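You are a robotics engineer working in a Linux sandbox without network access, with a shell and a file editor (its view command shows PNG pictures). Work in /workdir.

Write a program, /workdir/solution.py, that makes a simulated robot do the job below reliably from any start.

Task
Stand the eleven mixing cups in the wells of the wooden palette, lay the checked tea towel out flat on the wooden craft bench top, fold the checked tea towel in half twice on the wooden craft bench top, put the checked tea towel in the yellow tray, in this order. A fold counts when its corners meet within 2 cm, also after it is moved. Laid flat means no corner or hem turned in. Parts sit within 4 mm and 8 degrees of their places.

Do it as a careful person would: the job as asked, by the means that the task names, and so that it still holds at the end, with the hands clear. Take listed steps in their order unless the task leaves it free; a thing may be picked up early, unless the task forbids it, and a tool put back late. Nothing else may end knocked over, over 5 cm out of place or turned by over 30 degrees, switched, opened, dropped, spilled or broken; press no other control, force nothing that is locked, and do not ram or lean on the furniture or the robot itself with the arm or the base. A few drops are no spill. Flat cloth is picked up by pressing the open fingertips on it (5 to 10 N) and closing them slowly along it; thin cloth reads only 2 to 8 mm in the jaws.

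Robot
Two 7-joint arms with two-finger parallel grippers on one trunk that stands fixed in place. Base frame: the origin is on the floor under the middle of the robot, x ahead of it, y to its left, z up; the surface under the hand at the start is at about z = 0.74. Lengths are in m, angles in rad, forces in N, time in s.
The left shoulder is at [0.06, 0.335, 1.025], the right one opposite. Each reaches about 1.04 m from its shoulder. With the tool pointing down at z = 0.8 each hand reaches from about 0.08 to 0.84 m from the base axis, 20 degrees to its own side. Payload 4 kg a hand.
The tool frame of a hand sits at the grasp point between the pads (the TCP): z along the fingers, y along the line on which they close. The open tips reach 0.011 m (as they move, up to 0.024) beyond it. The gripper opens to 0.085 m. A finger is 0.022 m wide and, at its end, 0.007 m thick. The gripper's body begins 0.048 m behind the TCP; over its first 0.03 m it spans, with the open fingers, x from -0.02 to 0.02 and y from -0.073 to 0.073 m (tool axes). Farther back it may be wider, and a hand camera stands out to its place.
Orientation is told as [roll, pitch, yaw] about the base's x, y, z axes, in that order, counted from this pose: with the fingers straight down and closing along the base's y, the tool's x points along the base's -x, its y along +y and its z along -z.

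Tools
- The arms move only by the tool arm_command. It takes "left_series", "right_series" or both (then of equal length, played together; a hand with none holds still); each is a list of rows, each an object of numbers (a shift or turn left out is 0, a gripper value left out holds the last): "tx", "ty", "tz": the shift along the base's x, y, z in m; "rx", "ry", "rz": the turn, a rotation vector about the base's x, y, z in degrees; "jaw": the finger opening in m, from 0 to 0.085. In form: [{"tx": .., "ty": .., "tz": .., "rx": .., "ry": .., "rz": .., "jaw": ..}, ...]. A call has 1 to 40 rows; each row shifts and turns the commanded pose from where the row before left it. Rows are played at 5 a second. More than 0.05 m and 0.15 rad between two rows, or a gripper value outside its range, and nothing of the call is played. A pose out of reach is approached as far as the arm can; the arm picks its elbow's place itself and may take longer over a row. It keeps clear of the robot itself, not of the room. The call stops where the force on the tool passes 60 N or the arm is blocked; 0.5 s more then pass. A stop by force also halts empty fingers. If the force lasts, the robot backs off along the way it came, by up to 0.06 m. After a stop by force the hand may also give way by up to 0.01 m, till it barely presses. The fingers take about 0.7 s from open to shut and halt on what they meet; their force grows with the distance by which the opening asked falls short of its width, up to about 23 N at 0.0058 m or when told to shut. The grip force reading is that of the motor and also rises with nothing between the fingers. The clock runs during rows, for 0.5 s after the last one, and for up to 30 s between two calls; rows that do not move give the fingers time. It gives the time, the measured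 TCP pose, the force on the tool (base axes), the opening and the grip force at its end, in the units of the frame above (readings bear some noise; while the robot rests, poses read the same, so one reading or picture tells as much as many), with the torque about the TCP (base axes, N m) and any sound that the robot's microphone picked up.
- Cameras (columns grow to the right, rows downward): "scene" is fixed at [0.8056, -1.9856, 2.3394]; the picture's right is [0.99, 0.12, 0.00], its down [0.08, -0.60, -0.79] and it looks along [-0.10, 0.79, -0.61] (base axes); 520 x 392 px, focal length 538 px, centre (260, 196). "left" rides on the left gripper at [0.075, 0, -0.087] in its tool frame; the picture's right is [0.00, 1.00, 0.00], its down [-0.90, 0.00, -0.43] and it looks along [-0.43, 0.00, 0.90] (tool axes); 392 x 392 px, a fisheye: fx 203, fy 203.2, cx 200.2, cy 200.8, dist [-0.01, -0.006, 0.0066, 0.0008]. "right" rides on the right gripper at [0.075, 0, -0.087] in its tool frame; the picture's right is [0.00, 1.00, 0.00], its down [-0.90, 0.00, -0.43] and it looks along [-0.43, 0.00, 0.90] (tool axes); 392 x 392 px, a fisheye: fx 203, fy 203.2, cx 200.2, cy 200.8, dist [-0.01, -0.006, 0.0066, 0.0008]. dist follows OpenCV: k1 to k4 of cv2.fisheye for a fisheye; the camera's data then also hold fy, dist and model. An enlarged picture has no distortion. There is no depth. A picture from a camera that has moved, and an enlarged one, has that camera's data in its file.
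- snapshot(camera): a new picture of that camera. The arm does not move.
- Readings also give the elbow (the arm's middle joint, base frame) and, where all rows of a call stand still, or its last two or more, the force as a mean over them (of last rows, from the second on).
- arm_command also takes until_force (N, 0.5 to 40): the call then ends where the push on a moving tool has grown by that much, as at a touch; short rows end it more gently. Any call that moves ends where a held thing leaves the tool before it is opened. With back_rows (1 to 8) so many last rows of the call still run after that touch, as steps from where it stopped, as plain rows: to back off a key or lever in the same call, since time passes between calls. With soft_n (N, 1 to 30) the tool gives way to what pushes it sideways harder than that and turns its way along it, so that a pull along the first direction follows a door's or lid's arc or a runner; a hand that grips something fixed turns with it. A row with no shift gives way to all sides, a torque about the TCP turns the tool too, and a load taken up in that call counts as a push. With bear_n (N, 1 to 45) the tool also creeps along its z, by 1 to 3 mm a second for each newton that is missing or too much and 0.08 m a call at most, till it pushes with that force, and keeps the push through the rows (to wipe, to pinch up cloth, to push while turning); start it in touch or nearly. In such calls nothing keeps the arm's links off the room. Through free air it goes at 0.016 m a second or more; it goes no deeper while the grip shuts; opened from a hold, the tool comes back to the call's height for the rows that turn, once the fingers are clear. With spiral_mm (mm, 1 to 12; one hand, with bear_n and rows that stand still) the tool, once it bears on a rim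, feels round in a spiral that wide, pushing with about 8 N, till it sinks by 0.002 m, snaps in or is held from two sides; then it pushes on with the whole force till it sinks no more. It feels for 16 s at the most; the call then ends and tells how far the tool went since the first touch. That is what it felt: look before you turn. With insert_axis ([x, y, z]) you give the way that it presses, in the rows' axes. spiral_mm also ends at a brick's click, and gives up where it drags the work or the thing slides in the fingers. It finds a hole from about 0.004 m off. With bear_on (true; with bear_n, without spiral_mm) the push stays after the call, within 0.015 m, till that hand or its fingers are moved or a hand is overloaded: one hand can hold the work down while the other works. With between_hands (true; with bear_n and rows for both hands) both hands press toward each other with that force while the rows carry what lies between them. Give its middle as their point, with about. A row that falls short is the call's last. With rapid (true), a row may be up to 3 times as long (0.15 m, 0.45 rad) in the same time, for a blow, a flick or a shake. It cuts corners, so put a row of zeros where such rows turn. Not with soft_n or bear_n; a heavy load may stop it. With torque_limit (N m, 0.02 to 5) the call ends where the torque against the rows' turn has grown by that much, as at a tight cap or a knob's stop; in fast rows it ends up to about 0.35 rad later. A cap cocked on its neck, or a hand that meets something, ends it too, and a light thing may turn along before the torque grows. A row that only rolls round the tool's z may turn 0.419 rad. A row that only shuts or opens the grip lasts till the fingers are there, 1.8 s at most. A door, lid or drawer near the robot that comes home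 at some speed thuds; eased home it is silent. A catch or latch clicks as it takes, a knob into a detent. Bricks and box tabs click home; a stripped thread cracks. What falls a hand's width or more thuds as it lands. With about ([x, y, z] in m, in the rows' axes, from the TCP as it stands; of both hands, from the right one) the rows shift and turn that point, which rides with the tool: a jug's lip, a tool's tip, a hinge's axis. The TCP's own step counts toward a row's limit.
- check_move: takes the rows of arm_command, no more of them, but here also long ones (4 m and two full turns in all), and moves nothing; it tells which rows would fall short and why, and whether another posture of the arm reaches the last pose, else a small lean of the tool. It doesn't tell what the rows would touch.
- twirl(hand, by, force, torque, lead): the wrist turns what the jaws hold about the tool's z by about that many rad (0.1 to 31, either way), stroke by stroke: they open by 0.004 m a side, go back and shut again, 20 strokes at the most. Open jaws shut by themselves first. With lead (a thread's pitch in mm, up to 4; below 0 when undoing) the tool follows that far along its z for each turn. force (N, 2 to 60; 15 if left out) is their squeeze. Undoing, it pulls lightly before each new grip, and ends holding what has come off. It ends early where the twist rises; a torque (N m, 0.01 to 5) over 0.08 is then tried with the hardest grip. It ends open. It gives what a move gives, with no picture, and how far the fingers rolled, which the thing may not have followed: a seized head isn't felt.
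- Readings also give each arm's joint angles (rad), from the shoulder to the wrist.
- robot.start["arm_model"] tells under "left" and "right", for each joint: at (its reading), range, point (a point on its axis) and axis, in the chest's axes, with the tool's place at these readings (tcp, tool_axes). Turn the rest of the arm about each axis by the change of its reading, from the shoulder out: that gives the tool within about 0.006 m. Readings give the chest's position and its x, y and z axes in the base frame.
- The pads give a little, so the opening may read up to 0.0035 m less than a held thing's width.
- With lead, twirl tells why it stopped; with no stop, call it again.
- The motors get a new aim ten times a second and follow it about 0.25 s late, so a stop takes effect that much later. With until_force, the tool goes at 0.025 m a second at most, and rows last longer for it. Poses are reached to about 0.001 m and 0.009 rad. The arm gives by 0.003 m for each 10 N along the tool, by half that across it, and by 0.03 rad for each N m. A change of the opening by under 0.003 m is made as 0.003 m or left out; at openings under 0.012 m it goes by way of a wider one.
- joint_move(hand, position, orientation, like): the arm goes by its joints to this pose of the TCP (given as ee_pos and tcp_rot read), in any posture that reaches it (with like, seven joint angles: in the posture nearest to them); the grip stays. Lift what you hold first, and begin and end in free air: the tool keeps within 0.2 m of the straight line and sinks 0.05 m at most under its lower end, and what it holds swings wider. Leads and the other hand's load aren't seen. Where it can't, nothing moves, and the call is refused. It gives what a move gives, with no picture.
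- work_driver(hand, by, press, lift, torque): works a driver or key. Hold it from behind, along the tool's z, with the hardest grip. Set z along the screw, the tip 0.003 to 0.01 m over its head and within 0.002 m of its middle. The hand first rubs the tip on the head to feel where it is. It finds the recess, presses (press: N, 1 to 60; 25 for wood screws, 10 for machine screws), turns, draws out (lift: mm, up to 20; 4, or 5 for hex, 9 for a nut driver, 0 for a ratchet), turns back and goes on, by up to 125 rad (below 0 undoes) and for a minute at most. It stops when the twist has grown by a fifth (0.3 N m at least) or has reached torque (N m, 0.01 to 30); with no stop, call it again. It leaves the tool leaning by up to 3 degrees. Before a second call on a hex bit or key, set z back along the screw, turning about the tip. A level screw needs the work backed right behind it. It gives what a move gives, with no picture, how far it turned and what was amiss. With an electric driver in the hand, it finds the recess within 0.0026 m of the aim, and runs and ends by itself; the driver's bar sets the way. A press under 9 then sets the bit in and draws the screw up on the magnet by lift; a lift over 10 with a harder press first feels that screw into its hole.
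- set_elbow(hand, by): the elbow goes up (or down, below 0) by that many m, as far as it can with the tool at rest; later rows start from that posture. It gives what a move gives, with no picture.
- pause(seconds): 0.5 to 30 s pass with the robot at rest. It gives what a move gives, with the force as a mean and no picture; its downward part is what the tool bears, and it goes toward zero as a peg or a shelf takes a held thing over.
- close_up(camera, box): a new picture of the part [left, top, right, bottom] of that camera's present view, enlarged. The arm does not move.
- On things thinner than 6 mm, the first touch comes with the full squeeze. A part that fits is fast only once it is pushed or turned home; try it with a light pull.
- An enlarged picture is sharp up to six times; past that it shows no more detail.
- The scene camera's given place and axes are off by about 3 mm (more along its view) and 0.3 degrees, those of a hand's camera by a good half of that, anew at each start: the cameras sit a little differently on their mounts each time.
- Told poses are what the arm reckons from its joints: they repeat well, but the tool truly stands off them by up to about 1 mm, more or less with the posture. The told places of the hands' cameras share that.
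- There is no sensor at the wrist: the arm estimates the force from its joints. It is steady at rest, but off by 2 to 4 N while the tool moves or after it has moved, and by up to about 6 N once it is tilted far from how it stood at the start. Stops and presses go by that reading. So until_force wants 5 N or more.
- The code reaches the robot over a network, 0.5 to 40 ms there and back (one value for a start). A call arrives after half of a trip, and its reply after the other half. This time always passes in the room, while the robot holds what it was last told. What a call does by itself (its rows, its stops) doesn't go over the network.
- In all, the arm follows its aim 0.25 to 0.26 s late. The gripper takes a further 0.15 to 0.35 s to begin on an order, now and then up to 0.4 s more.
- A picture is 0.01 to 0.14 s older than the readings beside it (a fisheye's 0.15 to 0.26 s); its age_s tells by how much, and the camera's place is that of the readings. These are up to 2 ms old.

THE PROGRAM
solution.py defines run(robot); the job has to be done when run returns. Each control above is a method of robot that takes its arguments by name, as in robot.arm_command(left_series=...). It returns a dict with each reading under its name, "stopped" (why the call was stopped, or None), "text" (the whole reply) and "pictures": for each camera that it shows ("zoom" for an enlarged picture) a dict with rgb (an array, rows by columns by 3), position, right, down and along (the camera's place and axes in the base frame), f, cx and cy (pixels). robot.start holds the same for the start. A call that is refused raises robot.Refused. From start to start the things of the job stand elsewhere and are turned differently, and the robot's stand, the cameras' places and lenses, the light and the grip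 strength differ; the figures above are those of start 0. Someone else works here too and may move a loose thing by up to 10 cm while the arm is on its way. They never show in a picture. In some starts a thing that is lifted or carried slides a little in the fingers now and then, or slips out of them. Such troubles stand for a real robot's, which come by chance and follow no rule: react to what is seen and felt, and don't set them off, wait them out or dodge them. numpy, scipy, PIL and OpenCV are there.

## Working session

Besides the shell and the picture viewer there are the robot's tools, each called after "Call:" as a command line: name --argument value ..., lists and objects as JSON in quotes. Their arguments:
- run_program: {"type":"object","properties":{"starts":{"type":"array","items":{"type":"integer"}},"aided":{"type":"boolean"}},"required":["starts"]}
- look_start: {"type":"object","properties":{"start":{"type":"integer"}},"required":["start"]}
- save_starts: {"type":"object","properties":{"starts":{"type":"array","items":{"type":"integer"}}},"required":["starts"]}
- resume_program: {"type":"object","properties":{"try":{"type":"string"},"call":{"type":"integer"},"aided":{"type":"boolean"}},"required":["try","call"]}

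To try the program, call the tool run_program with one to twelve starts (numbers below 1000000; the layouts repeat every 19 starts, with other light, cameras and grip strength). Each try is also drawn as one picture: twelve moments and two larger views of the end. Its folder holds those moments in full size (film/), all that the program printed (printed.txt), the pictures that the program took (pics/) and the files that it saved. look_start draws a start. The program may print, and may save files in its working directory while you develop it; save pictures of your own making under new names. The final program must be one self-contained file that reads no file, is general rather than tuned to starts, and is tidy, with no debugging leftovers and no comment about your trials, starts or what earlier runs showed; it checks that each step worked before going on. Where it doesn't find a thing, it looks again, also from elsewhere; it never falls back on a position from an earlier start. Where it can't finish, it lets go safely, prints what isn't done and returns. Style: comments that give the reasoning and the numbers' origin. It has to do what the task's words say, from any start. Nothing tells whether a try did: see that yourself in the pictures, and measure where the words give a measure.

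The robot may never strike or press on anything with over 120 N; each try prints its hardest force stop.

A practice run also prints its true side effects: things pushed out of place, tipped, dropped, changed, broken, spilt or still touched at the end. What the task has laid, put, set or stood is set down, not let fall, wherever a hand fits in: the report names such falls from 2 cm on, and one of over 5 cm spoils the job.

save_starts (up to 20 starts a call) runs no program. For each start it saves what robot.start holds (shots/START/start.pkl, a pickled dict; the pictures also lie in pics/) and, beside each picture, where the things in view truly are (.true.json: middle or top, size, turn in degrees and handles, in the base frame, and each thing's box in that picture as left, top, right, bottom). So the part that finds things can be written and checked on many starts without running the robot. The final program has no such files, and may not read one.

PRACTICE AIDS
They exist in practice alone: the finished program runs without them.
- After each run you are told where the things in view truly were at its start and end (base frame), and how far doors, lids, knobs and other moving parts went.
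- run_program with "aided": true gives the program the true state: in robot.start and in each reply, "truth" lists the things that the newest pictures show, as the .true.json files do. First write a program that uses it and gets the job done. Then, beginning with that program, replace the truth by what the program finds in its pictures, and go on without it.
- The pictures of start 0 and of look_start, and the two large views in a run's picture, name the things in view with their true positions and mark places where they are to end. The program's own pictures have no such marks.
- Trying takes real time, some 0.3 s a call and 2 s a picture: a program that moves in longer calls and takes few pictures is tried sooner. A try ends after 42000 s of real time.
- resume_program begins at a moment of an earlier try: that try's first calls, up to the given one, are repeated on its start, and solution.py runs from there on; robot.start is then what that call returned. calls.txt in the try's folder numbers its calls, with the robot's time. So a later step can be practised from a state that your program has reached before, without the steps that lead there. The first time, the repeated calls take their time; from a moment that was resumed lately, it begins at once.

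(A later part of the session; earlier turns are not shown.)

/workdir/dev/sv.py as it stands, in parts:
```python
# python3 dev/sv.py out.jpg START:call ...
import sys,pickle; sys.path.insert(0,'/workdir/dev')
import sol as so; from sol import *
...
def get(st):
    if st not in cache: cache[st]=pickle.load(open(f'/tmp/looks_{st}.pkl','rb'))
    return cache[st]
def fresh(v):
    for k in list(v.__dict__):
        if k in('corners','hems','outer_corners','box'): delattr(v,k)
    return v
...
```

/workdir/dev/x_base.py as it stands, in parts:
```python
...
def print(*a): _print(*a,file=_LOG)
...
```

Call:
run_program --starts '[772,773,774,775,776,777,778,779,780,783,786,790]' --aided false

```text
start 772: the program ran to its end; ended at 1511 s after 1004 calls; force stops 0; side effects: towel tray was pushed out of place; cup towel is still touched; picture: runs/087_start772/film.png
truly, at the start (base frame, m): mixing cup middle [0.349, -0.29, 0.764], turned -65.0 degrees; mixing cup middle [0.35, -0.347, 0.764], turned -13.0 degrees; mixing cup middle [0.32, -0.409, 0.758], turned -118.0 degrees; mixing cup middle [0.363, -0.491, 0.764], turned -48.0 degrees; mixing cup middle [0.424, -0.314, 0.764], turned -90.0 degrees; mixing cup middle [0.424, -0.38, 0.764], turned -90.0 degrees; mixing cup middle [0.424, -0.446, 0.764], turned -90.0 degrees; mixing cup middle [0.523, -0.212, 0.756], turned 7.0 degrees; mixing cup middle [0.48, -0.347, 0.764], turned -90.0 degrees; mixing cup middle [0.48, -0.413, 0.764], turned -90.0 degrees; mixing cup middle [0.48, -0.479, 0.764], turned -90.0 degrees; checked tea towel middle [0.582, -0.093, 0.757], its own corners [[0.558, -0.13, 0.741], [0.527, 0.016, 0.747], [0.579, 0.001, 0.753], [0.689, -0.182, 0.741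]], 28% lying open; wooden craft bench top top [0.695, -0.055, 0.74], turned -90.0 degrees; towel tray top [0.529, 0.286, 0.744], turned -61.0 degrees; yellow tray middle [0.529, 0.286, 0.752], turned -61.0 degrees; cup board middle [0.51, -0.38, 0.748], turned -90.0 degrees
truly, at the end (base frame, m): mixing cup middle [0.553, -0.405, 0.769], turned -67.0 degrees; mixing cup middle [0.552, -0.457, 0.769], turned -13.0 degrees; mixing cup middle [0.553, -0.353, 0.769], turned 148.0 degrees; mixing cup middle [0.601, -0.327, 0.769], turned -48.0 degrees; mixing cup middle [0.649, -0.301, 0.769], turned -90.0 degrees; mixing cup middle [0.601, -0.431, 0.769], turned -89.0 degrees; mixing cup middle [0.602, -0.379, 0.769], turned -90.0 degrees; mixing cup middle [0.553, -0.301, 0.769], turned -108.0 degrees; mixing cup middle [0.649, -0.457, 0.769], turned -90.0 degrees; mixing cup middle [0.649, -0.353, 0.769], turned -91.0 degrees; mixing cup middle [0.649, -0.405, 0.769], turned -90.0 degrees; checked tea towel middle [0.474, -0.109, 0.747], its own corners [[0.575, -0.179, 0.744], [0.571, -0.158, 0.747], [0.561, -0.185, 0.741], [0.571, -0.18, 0.743]], 23% lying open; wooden craft bench top top [0.695, -0.055, 0.74], turned -90.0 degrees; towel tray top [0.531, 0.38, 0.744], turned -90.0 degrees; cup board middle [0.51, -0.38, 0.748], turned -90.0 degrees; wooden palette middle [0.6, -0.38, 0.758], turned -90.0 degrees
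Trying again, because the hand holds no cup.
Trying again, because the right hand holds no cloth.
Trying again, because the right hand holds no cloth.
Trying again, because the corners of the folded towel do not meet.
Trying again, because the corners of the folded towel do not meet.
Trying again, because the corners of the folded towel do not meet.
Trying again, because the left hand holds no cloth.
CUT OFF by the real-time guard at robot time 1510.6

start 773: the program ran to its end; ended at 732 s after 537 calls; force stops 0; side effects: none; picture: runs/087_start773/film.png
truly, at the start (base frame, m): mixing cup middle [0.249, -0.314, 0.764], turned -139.0 degrees; mixing cup middle [0.268, -0.397, 0.764], turned -90.0 degrees; mixing cup middle [0.268, -0.463, 0.764], turned -90.0 degrees; mixing cup middle [0.268, -0.529, 0.764], turned -90.0 degrees; mixing cup middle [0.323, -0.343, 0.764], turned 157.0 degrees; mixing cup middle [0.324, -0.43, 0.764], turned -90.0 degrees; mixing cup middle [0.324, -0.496, 0.764], turned -90.0 degrees; mixing cup middle [0.432, -0.26, 0.756], turned -3.0 degrees; mixing cup middle [0.38, -0.397, 0.764], turned -90.0 degrees; mixing cup middle [0.379, -0.476, 0.764], turned 79.0 degrees; mixing cup middle [0.38, -0.529, 0.764], turned -90.0 degrees; checked tea towel middle [0.49, -0.087, 0.756], its own corners [[0.463, -0.129, 0.741], [0.426, -0.006, 0.741], [0.456, 0.018, 0.75], [0.61, -0.179, 0.741]], 30% lying open; wooden craft bench top top [0.595, -0.105, 0.74], turned -90.0 degrees; towel tray top [0.453, 0.175, 0.744], turned -99.0 degrees; yellow tray middle [0.453, 0.175, 0.752], turned -99.0 degrees; wooden palette middle [0.5, -0.43, 0.758], turned -90.0 degrees
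truly, at the end (base frame, m): mixing cup middle [0.454, -0.404, 0.769], turned -141.0 degrees; mixing cup middle [0.454, -0.455, 0.769], turned -90.0 degrees; mixing cup middle [0.501, -0.378, 0.769], turned -90.0 degrees; mixing cup middle [0.453, -0.507, 0.769], turned -90.0 degrees; mixing cup middle [0.502, -0.43, 0.769], turned 157.0 degrees; mixing cup middle [0.55, -0.352, 0.769], turned -90.0 degrees; mixing cup middle [0.502, -0.481, 0.769], turned -90.0 degrees; mixing cup middle [0.453, -0.352, 0.769], turned -180.0 degrees; mixing cup middle [0.549, -0.508, 0.769], turned -90.0 degrees; mixing cup middle [0.549, -0.404, 0.769], turned 78.0 degrees; mixing cup middle [0.549, -0.456, 0.769], turned -44.0 degrees; checked tea towel middle [0.457, 0.163, 0.748], its own corners [[0.538, 0.08, 0.757], [0.539, 0.078, 0.747], [0.541, 0.079, 0.747], [0.535, 0.085, 0.745]], 26% lying open; wooden craft bench top top [0.595, -0.105, 0.74], turned -90.0 degrees; towel tray top [0.453, 0.176, 0.744], turned -99.0 degrees; cup board middle [0.41, -0.43, 0.748], turned -90.0 degrees; wooden palette middle [0.501, -0.43, 0.758], turned -90.0 degrees
Trying again, because stopped in row 2 (right hand): the held thing left the tool; the commanded pose is now the measured one.
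Done: stand the cups in the wells.
Done: lay the towel out flat.
Done: fold the towel twice.
Done: put the towel in the tray.

start 774: the program ran to its end; ended at 1019 s after 715 calls; force stops 0; side effects: none; picture: runs/087_start774/film.png
truly, at the start (base frame, m): mixing cup middle [0.308, -0.263, 0.756], turned 8.0 degrees; mixing cup middle [0.318, -0.397, 0.764], turned -90.0 degrees; mixing cup middle [0.318, -0.463, 0.764], turned -90.0 degrees; mixing cup middle [0.318, -0.529, 0.764], turned -90.0 degrees; mixing cup middle [0.375, -0.3, 0.764], turned 99.0 degrees; mixing cup middle [0.374, -0.43, 0.764], turned -90.0 degrees; mixing cup middle [0.374, -0.496, 0.764], turned -90.0 degrees; mixing cup middle [0.43, -0.331, 0.764], turned -90.0 degrees; mixing cup middle [0.43, -0.397, 0.764], turned -90.0 degrees; mixing cup middle [0.43, -0.463, 0.764], turned -90.0 degrees; mixing cup middle [0.43, -0.529, 0.764], turned -90.0 degrees; checked tea towel middle [0.496, -0.103, 0.756], its own corners [[0.459, -0.142, 0.741], [0.435, -0.01, 0.741], [0.521, -0.013, 0.751], [0.575, -0.209, 0.741]], 27% lying open; wooden craft bench top top [0.645, -0.105, 0.74], turned -90.0 degrees; towel tray top [0.401, 0.229, 0.744], turned -88.0 degrees; wooden palette middle [0.55, -0.43, 0.758], turned -90.0 degrees; cup board middle [0.46, -0.43, 0.748], turned -90.0 degrees
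truly, at the end (base frame, m): mixing cup middle [0.502, -0.352, 0.769], turned -147.0 degrees; mixing cup middle [0.503, -0.508, 0.769], turned -90.0 degrees; mixing cup middle [0.503, -0.456, 0.769], turned -90.0 degrees; mixing cup middle [0.503, -0.405, 0.769], turned -90.0 degrees; mixing cup middle [0.551, -0.482, 0.769], turned 99.0 degrees; mixing cup middle [0.55, -0.43, 0.769], turned -90.0 degrees; mixing cup middle [0.55, -0.378, 0.769], turned -90.0 degrees; mixing cup middle [0.598, -0.508, 0.769], turned -90.0 degrees; mixing cup middle [0.598, -0.456, 0.769], turned -90.0 degrees; mixing cup middle [0.598, -0.353, 0.769], turned -90.0 degrees; mixing cup middle [0.599, -0.404, 0.769], turned -90.0 degrees; checked tea towel middle [0.414, 0.234, 0.749], its own corners [[0.515, 0.167, 0.745], [0.51, 0.179, 0.76], [0.51, 0.181, 0.745], [0.513, 0.181, 0.749]], 26% lying open; wooden craft bench top top [0.645, -0.105, 0.74], turned -90.0 degrees; towel tray top [0.403, 0.233, 0.744], turned -89.0 degrees; cup board middle [0.46, -0.43, 0.748], turned -90.0 degrees; wooden palette middle [0.55, -0.43, 0.758], turned -90.0 degrees
Trying again, because the corners of the folded towel do not meet.
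Trying again, because stopped in row 10 (left hand): the held thing left the tool; the commanded pose is now the measured one.
Trying again, because left hand out of reach, approached as far as the arm can: row 4 (row 4: joint 6 at its end (1 is at the shoulder); short by 0.008 m and 0.0 rad).
Done: stand the cups in the wells.
Done: lay the towel out flat.
Done: fold the towel twice.
Done: put the towel in the tray.

start 775: the program ran to its end; ended at 1452 s after 984 calls; force stops 0; side effects: towel tray was pushed out of place; cup towel is still touched; picture: runs/087_start775/film.png
truly, at the start (base frame, m): mixing cup middle [0.586, -0.313, 0.756], turned 180.0 degrees; mixing cup middle [0.418, -0.447, 0.764], turned -90.0 degrees; mixing cup middle [0.418, -0.513, 0.764], turned -90.0 degrees; mixing cup middle [0.418, -0.579, 0.764], turned -90.0 degrees; mixing cup middle [0.494, -0.37, 0.764], turned -14.0 degrees; mixing cup middle [0.474, -0.48, 0.764], turned -90.0 degrees; mixing cup middle [0.474, -0.546, 0.764], turned -90.0 degrees; mixing cup middle [0.472, -0.61, 0.764], turned -158.0 degrees; mixing cup middle [0.53, -0.447, 0.764], turned -90.0 degrees; mixing cup middle [0.53, -0.513, 0.764], turned -90.0 degrees; mixing cup middle [0.53, -0.579, 0.764], turned -90.0 degrees; checked tea towel middle [0.652, -0.144, 0.758], its own corners [[0.628, -0.175, 0.741], [0.595, -0.044, 0.741], [0.657, -0.084, 0.742], [0.755, -0.223, 0.741]], 31% lying open; wooden craft bench top top [0.745, -0.155, 0.74], turned -90.0 degrees; towel tray top [0.582, 0.157, 0.744], turned -86.0 degrees; cup board middle [0.56, -0.48, 0.748], turned -90.0 degrees; wooden palette middle [0.65, -0.48, 0.758], turned -90.0 degrees
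truly, at the end (base frame, m): mixing cup middle [0.602, -0.454, 0.769], turned -71.0 degrees; mixing cup middle [0.602, -0.506, 0.769], turned -90.0 degrees; mixing cup middle [0.651, -0.427, 0.769], turned -90.0 degrees; mixing cup middle [0.602, -0.558, 0.769], turned -90.0 degrees; mixing cup middle [0.698, -0.454, 0.769], turned -14.0 degrees; mixing cup middle [0.65, -0.532, 0.769], turned -90.0 degrees; mixing cup middle [0.698, -0.402, 0.769], turned -90.0 degrees; mixing cup middle [0.65, -0.48, 0.769], turned -158.0 degrees; mixing cup middle [0.698, -0.506, 0.769], turned -90.0 degrees; mixing cup middle [0.699, -0.559, 0.769], turned -90.0 degrees; mixing cup middle [0.602, -0.403, 0.769], turned -96.0 degrees; checked tea towel middle [0.484, -0.042, 0.745], its own corners [[0.582, 0.101, 0.747], [0.569, 0.107, 0.752], [0.574, -0.182, 0.741], [0.578, -0.19, 0.752]], 47% lying open; wooden craft bench top top [0.745, -0.155, 0.74], turned -90.0 degrees; towel tray top [0.582, 0.376, 0.744], turned -90.0 degrees; yellow tray middle [0.582, 0.376, 0.752], turned -90.0 degrees; cup board middle [0.56, -0.48, 0.748], turned -90.0 degrees
Trying again, because the right hand holds no cloth.
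Trying again, because the left hand holds no cloth.
Trying again, because left hand out of reach, approached as far as the arm can: row 4 (row 4: joint 6 at its end (1 is at the shoulder); short by 0.007 m and 0.017 rad).
Trying again, because stopped in row 15 (right hand): the held thing left the tool; the commanded pose is now the measured one.
Trying again, because the corners of the folded towel do not meet.
Trying again, because the right hand holds no cloth.
CUT OFF by the real-time guard at robot time 1452.2

start 776: the program ran to its end; ended at 1543 s after 1037 calls; force stops 0; side effects: towel tray was pushed out of place; cup towel is still touched; picture: runs/087_start776/film.png
truly, at the start (base frame, m): mixing cup middle [0.206, -0.328, 0.756], turned -88.0 degrees; mixing cup middle [0.268, -0.397, 0.764], turned -90.0 degrees; mixing cup middle [0.247, -0.505, 0.764], turned -130.0 degrees; mixing cup middle [0.384, -0.521, 0.764], turned 14.0 degrees; mixing cup middle [0.316, -0.333, 0.764], turned 92.0 degrees; mixing cup middle [0.324, -0.43, 0.764], turned -90.0 degrees; mixing cup middle [0.324, -0.496, 0.764], turned -90.0 degrees; mixing cup middle [0.38, -0.331, 0.764], turned -90.0 degrees; mixing cup middle [0.38, -0.397, 0.764], turned -90.0 degrees; mixing cup middle [0.38, -0.463, 0.764], turned -90.0 degrees; mixing cup middle [0.322, -0.547, 0.764], turned 3.0 degrees; checked tea towel middle [0.484, -0.094, 0.758], its own corners [[0.461, -0.132, 0.741], [0.429, 0.01, 0.741], [0.45, 0.005, 0.747], [0.591, -0.184, 0.741]], 31% lying open; wooden craft bench top top [0.595, -0.105, 0.74], turned -90.0 degrees; towel tray top [0.371, 0.213, 0.744], turned -83.0 degrees; wooden palette middle [0.5, -0.43,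 0.758], turned -90.0 degrees; cup board middle [0.41, -0.43, 0.748], turned -90.0 degrees
truly, at the end (base frame, m): mixing cup middle [0.452, -0.352, 0.769], turned 33.0 degrees; mixing cup middle [0.548, -0.403, 0.769], turned -90.0 degrees; checked tea towel middle [0.651, -0.015, 0.752], its own corners [[0.689, -0.266, 0.741], [0.538, 0.055, 0.753], [0.681, 0.243, 0.758], [0.531, -0.08, 0.759]], 40% lying open; wooden craft bench top top [0.595, -0.105, 0.74], turned -90.0 degrees; towel tray top [0.37, 0.375, 0.744], turned -90.0 degrees; wooden palette middle [0.5, -0.43, 0.758], turned -90.0 degrees; column head middle [0.605, -0.26, 0.468], turned 90.0 degrees; tube joiner middle [0.605, -0.32, 0.473], turned 90.0 degrees; cup board middle [0.41, -0.43, 0.748], turned -90.0 degrees; yellow tray middle [0.37, 0.375, 0.752], turned -90.0 degrees; camera stand board middle [0.545, -0.105, 0.434], turned 90.0 degrees; small camera middle [0.44, -0.295, 0.454], turned 90.0 degrees; camera boom middle [0.547, -0.395, 0.467], turned 90.0 degrees; white t-shirt middle [0.725, -0.658, 0.772], its own corners (two of the hem, then the upper outer ends) [[0.72, -0.579, 0.741], [0.729, -0.651, 0.741], [0.626, -0.707, 0.741], [0.801, -0.603, 0.741]], the middle of its top edge [0.702, -0.742, 0.745], 21% lying open
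Trying again, because the right hand holds no cloth.
Trying again, because the corners of the folded towel do not meet.
Trying again, because the corners of the folded towel do not meet.
Trying again, because the corners of the folded towel do not meet.
CUT OFF by the real-time guard at robot time 1543.2

start 777: the program ran to its end; ended at 660 s after 504 calls; force stops 0; side effects: none; picture: runs/087_start777/film.png
truly, at the start (base frame, m): mixing cup middle [0.305, -0.213, 0.756], turned -174.0 degrees; mixing cup middle [0.366, -0.448, 0.764], turned 179.0 degrees; mixing cup middle [0.318, -0.413, 0.764], turned -90.0 degrees; mixing cup middle [0.306, -0.469, 0.764], turned 138.0 degrees; mixing cup middle [0.374, -0.314, 0.764], turned -90.0 degrees; mixing cup middle [0.374, -0.38, 0.764], turned -90.0 degrees; mixing cup middle [0.377, -0.498, 0.764], turned 10.0 degrees; mixing cup middle [0.435, -0.251, 0.764], turned 22.0 degrees; mixing cup middle [0.43, -0.347, 0.764], turned -90.0 degrees; mixing cup middle [0.43, -0.413, 0.764], turned -90.0 degrees; mixing cup middle [0.43, -0.479, 0.764], turned -90.0 degrees; checked tea towel middle [0.531, -0.104, 0.755], its own corners [[0.502, -0.133, 0.741], [0.483, 0.001, 0.744], [0.55, -0.014, 0.741], [0.609, -0.189, 0.741]], 35% lying open; wooden craft bench top top [0.645, -0.055, 0.74], turned -90.0 degrees; towel tray top [0.481, 0.239, 0.744], turned -60.0 degrees; wooden palette middle [0.55, -0.38, 0.758], turned -90.0 degrees; cup board middle [0.46, -0.38, 0.748], turned -90.0 degrees
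truly, at the end (base frame, m): mixing cup middle [0.502, -0.303, 0.769], turned 0.0 degrees; mixing cup middle [0.503, -0.458, 0.769], turned 179.0 degrees; mixing cup middle [0.502, -0.406, 0.769], turned -120.0 degrees; mixing cup middle [0.502, -0.354, 0.769], turned 139.0 degrees; mixing cup middle [0.551, -0.379, 0.769], turned -90.0 degrees; mixing cup middle [0.551, -0.328, 0.769], turned -90.0 degrees; mixing cup middle [0.551, -0.431, 0.769], turned 40.0 degrees; mixing cup middle [0.598, -0.457, 0.769], turned 22.0 degrees; mixing cup middle [0.598, -0.405, 0.769], turned -90.0 degrees; mixing cup middle [0.598, -0.354, 0.769], turned -90.0 degrees; mixing cup middle [0.599, -0.301, 0.769], turned -90.0 degrees; checked tea towel middle [0.49, 0.245, 0.748], its own corners [[0.609, 0.238, 0.747], [0.604, 0.24, 0.745], [0.61, 0.242, 0.75], [0.607, 0.241, 0.748]], 26% lying open; wooden craft bench top top [0.645, -0.055, 0.74], turned -90.0 degrees; towel tray top [0.481, 0.243, 0.744], turned -60.0 degrees; cup board middle [0.46, -0.38, 0.748], turned -90.0 degrees; wooden palette middle [0.55, -0.38, 0.758], turned -90.0 degrees
Trying again, because the right hand holds no cloth.
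Done: stand the cups in the wells.
Done: lay the towel out flat.
Done: fold the towel twice.
Done: put the towel in the tray.

start 778: the program ran to its end; ended at 1088 s after 777 calls; force stops 0; side effects: none; picture: runs/087_start778/film.png
truly, at the start (base frame, m): mixing cup middle [0.318, -0.281, 0.764], turned -90.0 degrees; mixing cup middle [0.318, -0.347, 0.764], turned -90.0 degrees; mixing cup middle [0.293, -0.404, 0.764], turned 103.0 degrees; mixing cup middle [0.256, -0.49, 0.756], turned 91.0 degrees; mixing cup middle [0.374, -0.314, 0.764], turned -90.0 degrees; mixing cup middle [0.374, -0.38, 0.764], turned -90.0 degrees; mixing cup middle [0.37, -0.488, 0.764], turned -123.0 degrees; mixing cup middle [0.43, -0.281, 0.764], turned -90.0 degrees; mixing cup middle [0.43, -0.347, 0.764], turned -90.0 degrees; mixing cup middle [0.43, -0.413, 0.764], turned -90.0 degrees; mixing cup middle [0.43, -0.479, 0.764], turned -90.0 degrees; checked tea towel middle [0.485, -0.006, 0.756], its own corners [[0.465, -0.048, 0.741], [0.43, 0.086, 0.741], [0.453, 0.09, 0.757], [0.607, -0.096, 0.741]], 28% lying open; wooden craft bench top top [0.645, -0.055, 0.74], turned -90.0 degrees; towel tray top [0.488, 0.254, 0.744], turned -74.0 degrees; cup board middle [0.46, -0.38, 0.748], turned -90.0 degrees; wooden palette middle [0.55, -0.38, 0.758], turned -90.0 degrees
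truly, at the end (base frame, m): mixing cup middle [0.502, -0.405, 0.769], turned -90.0 degrees; mixing cup middle [0.503, -0.457, 0.769], turned -90.0 degrees; mixing cup middle [0.502, -0.353, 0.769], turned 104.0 degrees; mixing cup middle [0.502, -0.302, 0.769], turned -108.0 degrees; mixing cup middle [0.551, -0.431, 0.769], turned -90.0 degrees; mixing cup middle [0.55, -0.379, 0.769], turned -90.0 degrees; mixing cup middle [0.549, -0.327, 0.769], turned -123.0 degrees; mixing cup middle [0.597, -0.353, 0.769], turned -90.0 degrees; mixing cup middle [0.598, -0.301, 0.769], turned -90.0 degrees; mixing cup middle [0.599, -0.456, 0.769], turned -90.0 degrees; mixing cup middle [0.599, -0.404, 0.769], turned -90.0 degrees; checked tea towel middle [0.508, 0.253, 0.748], its own corners [[0.621, 0.222, 0.746], [0.617, 0.222, 0.745], [0.62, 0.217, 0.758], [0.619, 0.215, 0.746]], 26% lying open; wooden craft bench top top [0.645, -0.055, 0.74], turned -90.0 degrees; towel tray top [0.487, 0.255, 0.744], turned -74.0 degrees; cup board middle [0.46, -0.38, 0.748], turned -90.0 degrees; wooden palette middle [0.55, -0.379, 0.758], turned -90.0 degrees
Trying again, because the corners of the first fold do not meet.
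Done: stand the cups in the wells.
Done: lay the towel out flat.
Done: fold the towel twice.
Done: put the towel in the tray.

start 779: the program ran to its end; ended at 890 s after 638 calls; force stops 0; side effects: none; picture: runs/087_start779/film.png
truly, at the start (base frame, m): mixing cup middle [0.408, -0.211, 0.764], turned -147.0 degrees; mixing cup middle [0.354, -0.295, 0.756], turned 93.0 degrees; mixing cup middle [0.403, -0.363, 0.764], turned 1.0 degrees; mixing cup middle [0.418, -0.429, 0.764], turned -90.0 degrees; mixing cup middle [0.587, -0.161, 0.756], turned -178.0 degrees; mixing cup middle [0.474, -0.33, 0.764], turned -90.0 degrees; mixing cup middle [0.478, -0.422, 0.764], turned 21.0 degrees; mixing cup middle [0.483, -0.229, 0.764], turned 86.0 degrees; mixing cup middle [0.53, -0.297, 0.764], turned -90.0 degrees; mixing cup middle [0.53, -0.363, 0.764], turned -90.0 degrees; mixing cup middle [0.53, -0.429, 0.764], turned -90.0 degrees; checked tea towel middle [0.595, -0.036, 0.759], its own corners [[0.561, -0.076, 0.741], [0.527, 0.037, 0.741], [0.594, 0.078, 0.742], [0.683, -0.137, 0.741]], 30% lying open; wooden craft bench top top [0.745, -0.005, 0.74], turned -90.0 degrees; towel tray top [0.608, 0.261, 0.744], turned -85.0 degrees; cup board middle [0.56, -0.33, 0.748], turned -90.0 degrees; wooden palette middle [0.65, -0.33, 0.758], turned -90.0 degrees
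truly, at the end (base frame, m): mixing cup middle [0.602, -0.251, 0.769], turned -147.0 degrees; mixing cup middle [0.602, -0.355, 0.769], turned 178.0 degrees; mixing cup middle [0.602, -0.407, 0.769], turned 1.0 degrees; mixing cup middle [0.651, -0.277, 0.769], turned -90.0 degrees; mixing cup middle [0.602, -0.303, 0.769], turned 32.0 degrees; mixing cup middle [0.65, -0.329, 0.769], turned -90.0 degrees; mixing cup middle [0.65, -0.381, 0.769], turned 21.0 degrees; mixing cup middle [0.697, -0.251, 0.769], turned 86.0 degrees; mixing cup middle [0.697, -0.303, 0.769], turned -97.0 degrees; mixing cup middle [0.699, -0.407, 0.769], turned -91.0 degrees; mixing cup middle [0.698, -0.356, 0.769], turned -90.0 degrees; checked tea towel middle [0.61, 0.258, 0.748], its own corners [[0.712, 0.204, 0.752], [0.715, 0.201, 0.748], [0.712, 0.199, 0.747], [0.707, 0.208, 0.745]], 26% lying open; towel tray top [0.611, 0.263, 0.744], turned -85.0 degrees; cup board middle [0.56, -0.33, 0.748], turned -90.0 degrees; wooden palette middle [0.65, -0.33, 0.758], turned -90.0 degrees; yellow tray middle [0.611, 0.263, 0.752], turned -85.0 degrees
Trying again, because stopped in row 16 (right hand): the held thing left the tool; the commanded pose is now the measured one.
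Done: stand the cups in the wells.
Done: lay the towel out flat.
Done: fold the towel twice.
Done: put the towel in the tray.

start 780: the program ran to its end; ended at 1081 s after 753 calls; force stops 0; side effects: none; picture: runs/087_start780/film.png
truly, at the start (base frame, m): mixing cup middle [0.463, -0.306, 0.764], turned 117.0 degrees; mixing cup middle [0.418, -0.397, 0.764], turned -90.0 degrees; mixing cup middle [0.418, -0.463, 0.764], turned -90.0 degrees; mixing cup middle [0.416, -0.52, 0.764], turned 84.0 degrees; mixing cup middle [0.608, -0.579, 0.758], turned -169.0 degrees; mixing cup middle [0.474, -0.43, 0.764], turned -90.0 degrees; mixing cup middle [0.474, -0.496, 0.764], turned -90.0 degrees; mixing cup middle [0.355, -0.315, 0.756], turned -91.0 degrees; mixing cup middle [0.53, -0.397, 0.764], turned -90.0 degrees; mixing cup middle [0.53, -0.463, 0.764], turned -90.0 degrees; mixing cup middle [0.53, -0.529, 0.764], turned -90.0 degrees; checked tea towel middle [0.646, -0.134, 0.757], its own corners [[0.622, -0.179, 0.741], [0.564, -0.06, 0.741], [0.603, -0.065, 0.759], [0.772, -0.184, 0.741]], 29% lying open; wooden craft bench top top [0.745, -0.105, 0.74], turned -90.0 degrees; towel tray top [0.544, 0.139, 0.744], turned -90.0 degrees; yellow tray middle [0.544, 0.139, 0.752], turned -90.0 degrees; cup board middle [0.56, -0.43, 0.748], turned -90.0 degrees
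truly, at the end (base frame, m): mixing cup middle [0.651, -0.428, 0.769], turned 116.0 degrees; mixing cup middle [0.602, -0.507, 0.769], turned -91.0 degrees; mixing cup middle [0.649, -0.376, 0.769], turned -120.0 degrees; mixing cup middle [0.602, -0.455, 0.769], turned 83.0 degrees; mixing cup middle [0.603, -0.403, 0.769], turned -172.0 degrees; mixing cup middle [0.65, -0.481, 0.769], turned -90.0 degrees; mixing cup middle [0.698, -0.35, 0.769], turned -90.0 degrees; mixing cup middle [0.602, -0.352, 0.769], turned 0.0 degrees; mixing cup middle [0.698, -0.455, 0.769], turned -90.0 degrees; mixing cup middle [0.7, -0.507, 0.769], turned -90.0 degrees; mixing cup middle [0.698, -0.403, 0.769], turned -90.0 degrees; checked tea towel middle [0.546, 0.141, 0.748], its own corners [[0.645, 0.076, 0.747], [0.636, 0.076, 0.745], [0.645, 0.076, 0.751], [0.645, 0.077, 0.749]], 26% lying open; wooden craft bench top top [0.745, -0.105, 0.74], turned -90.0 degrees; towel tray top [0.545, 0.142, 0.744], turned -90.0 degrees; cup board middle [0.56, -0.43, 0.748], turned -90.0 degrees; wooden palette middle [0.65, -0.43, 0.758], turned -90.0 degrees
Trying again, because the right hand holds no cloth.
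Trying again, because stopped in row 5 (left hand): the held thing left the tool; the commanded pose is now the measured one.
Trying again, because the corners of the first fold do not meet.
Trying again, because the left hand holds no cloth.
Done: stand the cups in the wells.
Done: lay the towel out flat.
Done: fold the towel twice.
Done: put the towel in the tray.

start 783: the program ran to its end; ended at 754 s after 573 calls; force stops 0; side effects: none; picture: runs/087_start783/film.png
truly, at the start (base frame, m): mixing cup middle [0.355, -0.293, 0.756], turned 95.0 degrees; mixing cup middle [0.45, -0.326, 0.764], turned -92.0 degrees; mixing cup middle [0.407, -0.406, 0.764], turned 35.0 degrees; mixing cup middle [0.393, -0.484, 0.764], turned -5.0 degrees; mixing cup middle [0.472, -0.266, 0.764], turned -44.0 degrees; mixing cup middle [0.478, -0.398, 0.764], turned 11.0 degrees; mixing cup middle [0.471, -0.491, 0.764], turned 134.0 degrees; mixing cup middle [0.53, -0.281, 0.764], turned -90.0 degrees; mixing cup middle [0.53, -0.347, 0.764], turned -90.0 degrees; mixing cup middle [0.53, -0.413, 0.764], turned -90.0 degrees; mixing cup middle [0.53, -0.479, 0.764], turned -90.0 degrees; checked tea towel middle [0.58, -0.103, 0.755], its own corners [[0.546, -0.114, 0.741], [0.549, 0.009, 0.742], [0.574, -0.009, 0.766], [0.675, -0.221, 0.741]], 31% lying open; wooden craft bench top top [0.745, -0.055, 0.74], turned -90.0 degrees; towel tray top [0.562, 0.213, 0.744], turned -103.0 degrees; yellow tray middle [0.562, 0.213, 0.752], turned -103.0 degrees; cup board middle [0.56, -0.38, 0.748], turned -90.0 degrees
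truly, at the end (base frame, m): mixing cup middle [0.602, -0.302, 0.769], turned -179.0 degrees; mixing cup middle [0.601, -0.458, 0.769], turned -92.0 degrees; mixing cup middle [0.602, -0.407, 0.769], turned 36.0 degrees; mixing cup middle [0.603, -0.355, 0.769], turned -4.0 degrees; mixing cup middle [0.651, -0.38, 0.769], turned -43.0 degrees; mixing cup middle [0.65, -0.432, 0.769], turned 10.0 degrees; mixing cup middle [0.65, -0.328, 0.769], turned 134.0 degrees; mixing cup middle [0.698, -0.406, 0.769], turned -90.0 degrees; mixing cup middle [0.699, -0.459, 0.769], turned -90.0 degrees; mixing cup middle [0.699, -0.302, 0.769], turned -90.0 degrees; mixing cup middle [0.699, -0.354, 0.769], turned -90.0 degrees; checked tea towel middle [0.57, 0.213, 0.749], its own corners [[0.645, 0.118, 0.75], [0.647, 0.127, 0.753], [0.646, 0.133, 0.745], [0.653, 0.133, 0.75]], 26% lying open; towel tray top [0.563, 0.215, 0.744], turned -103.0 degrees; cup board middle [0.56, -0.38, 0.748], turned -90.0 degrees; wooden palette middle [0.65, -0.38, 0.758], turned -90.0 degrees; yellow tray middle [0.563, 0.215, 0.752], turned -103.0 degrees
Trying again, because the right hand holds no cloth.
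Done: stand the cups in the wells.
Done: lay the towel out flat.
Done: fold the towel twice.
Done: put the towel in the tray.

start 786: the program ran to its end; ended at 1356 s after 937 calls; force stops 0; side effects: none; picture: runs/087_start786/film.png
truly, at the start (base frame, m): mixing cup middle [0.345, -0.265, 0.756], turned -15.0 degrees; mixing cup middle [0.306, -0.384, 0.756], turned -84.0 degrees; mixing cup middle [0.302, -0.48, 0.756], turned 67.0 degrees; mixing cup middle [0.345, -0.532, 0.764], turned -67.0 degrees; mixing cup middle [0.447, -0.341, 0.764], turned -95.0 degrees; mixing cup middle [0.402, -0.417, 0.764], turned 132.0 degrees; mixing cup middle [0.424, -0.496, 0.764], turned -90.0 degrees; mixing cup middle [0.473, -0.281, 0.758], turned -147.0 degrees; mixing cup middle [0.48, -0.397, 0.764], turned -90.0 degrees; mixing cup middle [0.48, -0.463, 0.764], turned -90.0 degrees; mixing cup middle [0.48, -0.529, 0.764], turned -90.0 degrees; checked tea towel middle [0.537, -0.111, 0.758], its own corners [[0.526, -0.122, 0.741], [0.477, -0.033, 0.741], [0.52, -0.011, 0.749], [0.627, -0.194, 0.741]], 30% lying open; wooden craft bench top top [0.695, -0.105, 0.74], turned -90.0 degrees; towel tray top [0.548, 0.223, 0.744], turned -116.0 degrees; cup board middle [0.51, -0.43, 0.748], turned -90.0 degrees; wooden palette middle [0.6, -0.43, 0.758], turned -90.0 degrees
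truly, at the end (base frame, m): mixing cup middle [0.553, -0.404, 0.769], turned 99.0 degrees; mixing cup middle [0.553, -0.456, 0.769], turned 67.0 degrees; mixing cup middle [0.552, -0.352, 0.769], turned 102.0 degrees; mixing cup middle [0.6, -0.377, 0.769], turned -67.0 degrees; mixing cup middle [0.648, -0.351, 0.769], turned -95.0 degrees; mixing cup middle [0.602, -0.43, 0.769], turned 133.0 degrees; mixing cup middle [0.601, -0.482, 0.769], turned -90.0 degrees; mixing cup middle [0.553, -0.508, 0.769], turned 38.0 degrees; mixing cup middle [0.648, -0.403, 0.769], turned -91.0 degrees; mixing cup middle [0.648, -0.508, 0.769], turned -90.0 degrees; mixing cup middle [0.649, -0.455, 0.769], turned -90.0 degrees; checked tea towel middle [0.551, 0.215, 0.748], its own corners [[0.614, 0.119, 0.756], [0.616, 0.114, 0.748], [0.616, 0.115, 0.746], [0.606, 0.119, 0.745]], 26% lying open; towel tray top [0.548, 0.222, 0.744], turned -116.0 degrees; cup board middle [0.51, -0.43, 0.748], turned -90.0 degrees; wooden palette middle [0.6, -0.43, 0.758], turned -90.0 degrees; yellow tray middle [0.548, 0.222, 0.752], turned -116.0 degrees
Trying again, because the corners of the folded towel do not meet.
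Trying again, because the left hand holds no cloth.
Done: stand the cups in the wells.
Done: lay the towel out flat.
Done: fold the towel twice.
Done: put the towel in the tray.

start 790: the program ran to its end; ended at 1660 s after 1120 calls; force stops 0; side effects: towel tray is still touched; picture: runs/087_start790/film.png
truly, at the start (base frame, m): mixing cup middle [0.368, -0.381, 0.764], turned -90.0 degrees; mixing cup middle [0.304, -0.443, 0.756], turned -91.0 degrees; mixing cup middle [0.372, -0.501, 0.764], turned 5.0 degrees; mixing cup middle [0.368, -0.579, 0.764], turned -90.0 degrees; mixing cup middle [0.424, -0.414, 0.764], turned -90.0 degrees; mixing cup middle [0.424, -0.48, 0.764], turned -90.0 degrees; mixing cup middle [0.424, -0.546, 0.764], turned -90.0 degrees; mixing cup middle [0.421, -0.363, 0.764], turned -1.0 degrees; mixing cup middle [0.48, -0.447, 0.764], turned -90.0 degrees; mixing cup middle [0.48, -0.513, 0.764], turned -90.0 degrees; mixing cup middle [0.48, -0.579, 0.764], turned -90.0 degrees; checked tea towel middle [0.561, -0.141, 0.757], its own corners [[0.527, -0.194, 0.745], [0.498, -0.046, 0.741], [0.529, -0.031, 0.758], [0.681, -0.23, 0.741]], 31% lying open; wooden craft bench top top [0.695, -0.155, 0.74], turned -90.0 degrees; towel tray top [0.507, 0.115, 0.744], turned -62.0 degrees; yellow tray middle [0.507, 0.115, 0.752], turned -62.0 degrees; cup board middle [0.51, -0.48, 0.748], turned -90.0 degrees
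truly, at the end (base frame, m): mixing cup middle [0.553, -0.506, 0.769], turned -90.0 degrees; mixing cup middle [0.552, -0.403, 0.769], turned 73.0 degrees; mixing cup middle [0.552, -0.558, 0.769], turned 3.0 degrees; mixing cup middle [0.551, -0.455, 0.769], turned -90.0 degrees; mixing cup middle [0.648, -0.402, 0.769], turned -45.0 degrees; mixing cup middle [0.601, -0.533, 0.769], turned -96.0 degrees; mixing cup middle [0.6, -0.48, 0.769], turned -90.0 degrees; mixing cup middle [0.601, -0.428, 0.769], turned 0.0 degrees; mixing cup middle [0.648, -0.507, 0.769], turned -90.0 degrees; mixing cup middle [0.648, -0.558, 0.769], turned -90.0 degrees; mixing cup middle [0.648, -0.454, 0.769], turned -90.0 degrees; checked tea towel middle [0.514, 0.113, 0.748], its own corners [[0.622, 0.083, 0.745], [0.626, 0.08, 0.745], [0.628, 0.08, 0.753], [0.63, 0.086, 0.754]], 26% lying open; wooden craft bench top top [0.695, -0.155, 0.74], turned -90.0 degrees; towel tray top [0.506, 0.117, 0.744], turned -62.0 degrees; yellow tray middle [0.506, 0.117, 0.752], turned -62.0 degrees; cup board middle [0.51, -0.48, 0.748], turned -90.0 degrees
Trying again, because the corners of the folded towel do not meet.
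Trying again, because the corners of the folded towel do not meet.
CUT OFF by the real-time guard at robot time 1660.2
```

```bash
cd /workdir; cp solution.py dev/guarded_087.py; cp dev/final_087.py solution.py; for d in runs/087_start*; do echo "== $d $(tail -1 $d/calls.txt)"; cut -c1-150 $d/printed.txt; done
```

```text
== runs/087_start772 1004 1510.6 s arm_command
Trying again, because the hand holds no cup.
Trying again, because the right hand holds no cloth.
Trying again, because the right hand holds no cloth.
Trying again, because the corners of the folded towel do not meet.
Trying again, because the corners of the folded towel do not meet.
Trying again, because the corners of the folded towel do not meet.
Trying again, because the left hand holds no cloth.
CUT OFF by the real-time guard at robot time 1510.6
== runs/087_start773 537 731.5 s close_up
Trying again, because stopped in row 2 (right hand): the held thing left the tool; the commanded pose is now the measured one.
Done: stand the cups in the wells.
Done: lay the towel out flat.
Done: fold the towel twice.
Done: put the towel in the tray.
== runs/087_start774 715 1018.7 s close_up
Trying again, because the corners of the folded towel do not meet.
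Trying again, because stopped in row 10 (left hand): the held thing left the tool; the commanded pose is now the measured one.
Trying again, because left hand out of reach, approached as far as the arm can: row 4 (row 4: joint 6 at its end (1 is at the shoulder); short by 0.00
Done: stand the cups in the wells.
Done: lay the towel out flat.
Done: fold the towel twice.
Done: put the towel in the tray.
== runs/087_start775 984 1452.2 s arm_command
Trying again, because the right hand holds no cloth.
Trying again, because the left hand holds no cloth.
Trying again, because left hand out of reach, approached as far as the arm can: row 4 (row 4: joint 6 at its end (1 is at the shoulder); short by 0.00
Trying again, because stopped in row 15 (right hand): the held thing left the tool; the commanded pose is now the measured one.
Trying again, because the corners of the folded towel do not meet.
Trying again, because the right hand holds no cloth.
CUT OFF by the real-time guard at robot time 1452.2
== runs/087_start776 1037 1543.2 s arm_command
Trying again, because the right hand holds no cloth.
Trying again, because the corners of the folded towel do not meet.
Trying again, because the corners of the folded towel do not meet.
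Trying again, because the corners of the folded towel do not meet.
CUT OFF by the real-time guard at robot time 1543.2
== runs/087_start777 504 659.8 s close_up
Trying again, because the right hand holds no cloth.
Done: stand the cups in the wells.
Done: lay the towel out flat.
Done: fold the towel twice.
Done: put the towel in the tray.
== runs/087_start778 777 1087.5 s close_up
Trying again, because the corners of the first fold do not meet.
Done: stand the cups in the wells.
Done: lay the towel out flat.
Done: fold the towel twice.
Done: put the towel in the tray.
== runs/087_start779 638 889.8 s close_up
Trying again, because stopped in row 16 (right hand): the held thing left the tool; the commanded pose is now the measured one.
Done: stand the cups in the wells.
Done: lay the towel out flat.
Done: fold the towel twice.
Done: put the towel in the tray.
== runs/087_start780 753 1081.4 s close_up
Trying again, because the right hand holds no cloth.
Trying again, because stopped in row 5 (left hand): the held thing left the tool; the commanded pose is now the measured one.
Trying again, because the corners of the first fold do not meet.
Trying again, because the left hand holds no cloth.
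Done: stand the cups in the wells.
Done: lay the towel out flat.
Done: fold the towel twice.
Done: put the towel in the tray.
== runs/087_start783 573 753.7 s close_up
Trying again, because the right hand holds no cloth.
Done: stand the cups in the wells.
Done: lay the towel out flat.
Done: fold the towel twice.
Done: put the towel in the tray.
== runs/087_start786 937 1356.2 s close_up
Trying again, because the corners of the folded towel do not meet.
Trying again, because the left hand holds no cloth.
Done: stand the cups in the wells.
Done: lay the towel out flat.
Done: fold the towel twice.
Done: put the towel in the tray.
== runs/087_start790 1120 1660.2 s arm_command
Trying again, because the corners of the folded towel do not meet.
Trying again, because the corners of the folded towel do not meet.
CUT OFF by the real-time guard at robot time 1660.2
```

```bash
cd /workdir
python3 - <<'E'
import numpy as np
C={773:[[0.538,0.08,0.757],[0.539,0.078,0.747],[0.541,0.079,0.747],[0.535,0.085,0.745]],
774:[[0.515,0.167,0.745],[0.51,0.179,0.76],[0.51,0.181,0.745],[0.513,0.181,0.749]],
777:[[0.609,0.238,0.747],[0.604,0.24,0.745],[0.61,0.242,0.75],[0.607,0.241,0.748]],
778:[[0.621,0.222,0.746],[0.617,0.222,0.745],[0.62,0.217,0.758],[0.619,0.215,0.746]],
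779:[[0.712,0.204,0.752],[0.715,0.201,0.748],[0.712,0.199,0.747],[0.707,0.208,0.745]],
780:[[0.645,0.076,0.747],[0.636,0.076,0.745],[0.645,0.076,0.751],[0.645,0.077,0.749]],
783:[[0.645,0.118,0.75],[0.647,0.127,0.753],[0.646,0.133,0.745],[0.653,0.133,0.75]],
786:[[0.614,0.119,0.756],[0.616,0.114,0.748],[0.616,0.115,0.746],[0.606,0.119,0.745]],
790:[[0.622,0.083,0.745],[0.626,0.08,0.745],[0.628,0.08,0.753],[0.63,0.086,0.754]]}
for s,c in C.items():
    c=np.array(c); print(s,round(1000*np.linalg.norm(c[:,None]-c,axis=-1).max(),1))
E
(for a in "773 0.195" "774 0.245" "777 0.245" "778 0.245"; do timeout 35 python3 dev/looks.py 087 $a >/dev/null 2>&1; done) &
(for a in "779 0.345" "780 0.345" "783 0.345" "786 0.295"; do timeout 35 python3 dev/looks.py 087 $a >/dev/null 2>&1; done); wait
timeout 40 python3 - <<'E'
import sys,os; sys.path.insert(0,'/workdir/dev')
from sv import *
T=[]
for st in '773 774 777 778 779 780 783 786'.split():
    if not os.path.exists(f'/tmp/looks_{st}.pkl'): print(st,'missing'); T.append(np.zeros((340,440,3),np.uint8)); continue
    c,t,v=[x for x in get(st) if x[2].share>0.9][-1]; fresh(v)
    print(st,c,round(v.share,3),[round(k.misfit,2) for k in v.outer_corners])
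    im=v.rgb[::-1,::-1,::-1]; im=np.rot90(im) if im.shape[0]>im.shape[1] else im
    im=cv2.resize(np.ascontiguousarray(im),(440,340)); cv2.putText(im,st,(200,16),0,0.5,(0,0,0),2); T.append(im)
cv2.imwrite('/workdir/view/flat087.jpg',np.vstack([np.hstack(T[:4]),np.hstack(T[4:])]))
E
diff <(head -n $(wc -l < solution.py) dev/guarded_087.py) solution.py && echo same-but-guard; grep -c "CutOff\|_time" solution.py; grep -n "open(\|print(" solution.py | grep -v is_open; tail -4 runs/087_start790/calls.txt
```

```text
773 13.3
774 19.8
777 8.1
778 14.2
779 11.0
780 10.8
783 17.0
786 13.6
790 12.4
773 387 0.994 [0.11, 0.09, 0.13, 0.15]
774 564 0.975 [0.08, 0.13, 0.15, 0.16]
777 352 0.998 [0.11, 0.09, 0.1, 0.06]
778 627 0.999 [0.1, 0.08, 0.1, 0.12]
779 490 1.016 [0.14, 0.11, 0.11, 0.12]
780 603 1.002 [0.19, 0.08, 0.09, 0.09]
783 423 1.02 [0.08, 0.08, 0.07, 0.14]
786 789 1.014 [0.11, 0.11, 0.09, 0.12]
same-but-guard
0
44:    print(f"Trying again, because {trouble}.")
2400:                    print(f"Leaving the towel, because {trouble}.")
2417:            print(f"The {hand} hand stays where it is, because {trouble}.")
2438:        print(f"Stopping, because {trouble}.")
2441:        print(f"{'Done' if step in done else 'NOT done'}: {step}.")
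1117 1654.8 s arm_command
1118 1656.1 s arm_command
1119 1657.8 s arm_command
1120 1660.2 s arm_command
```

View /workdir/view/flat087.jpg

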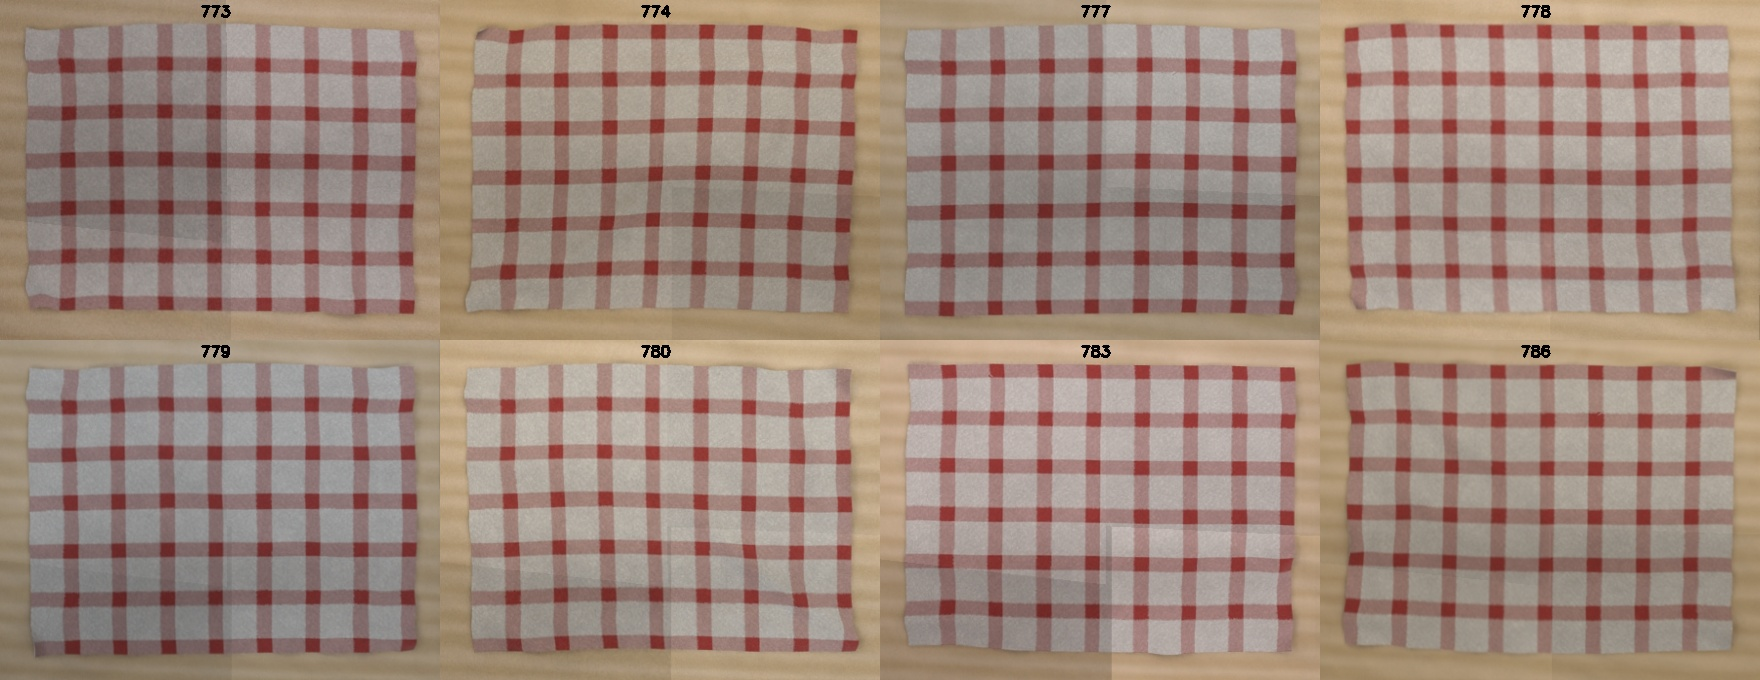

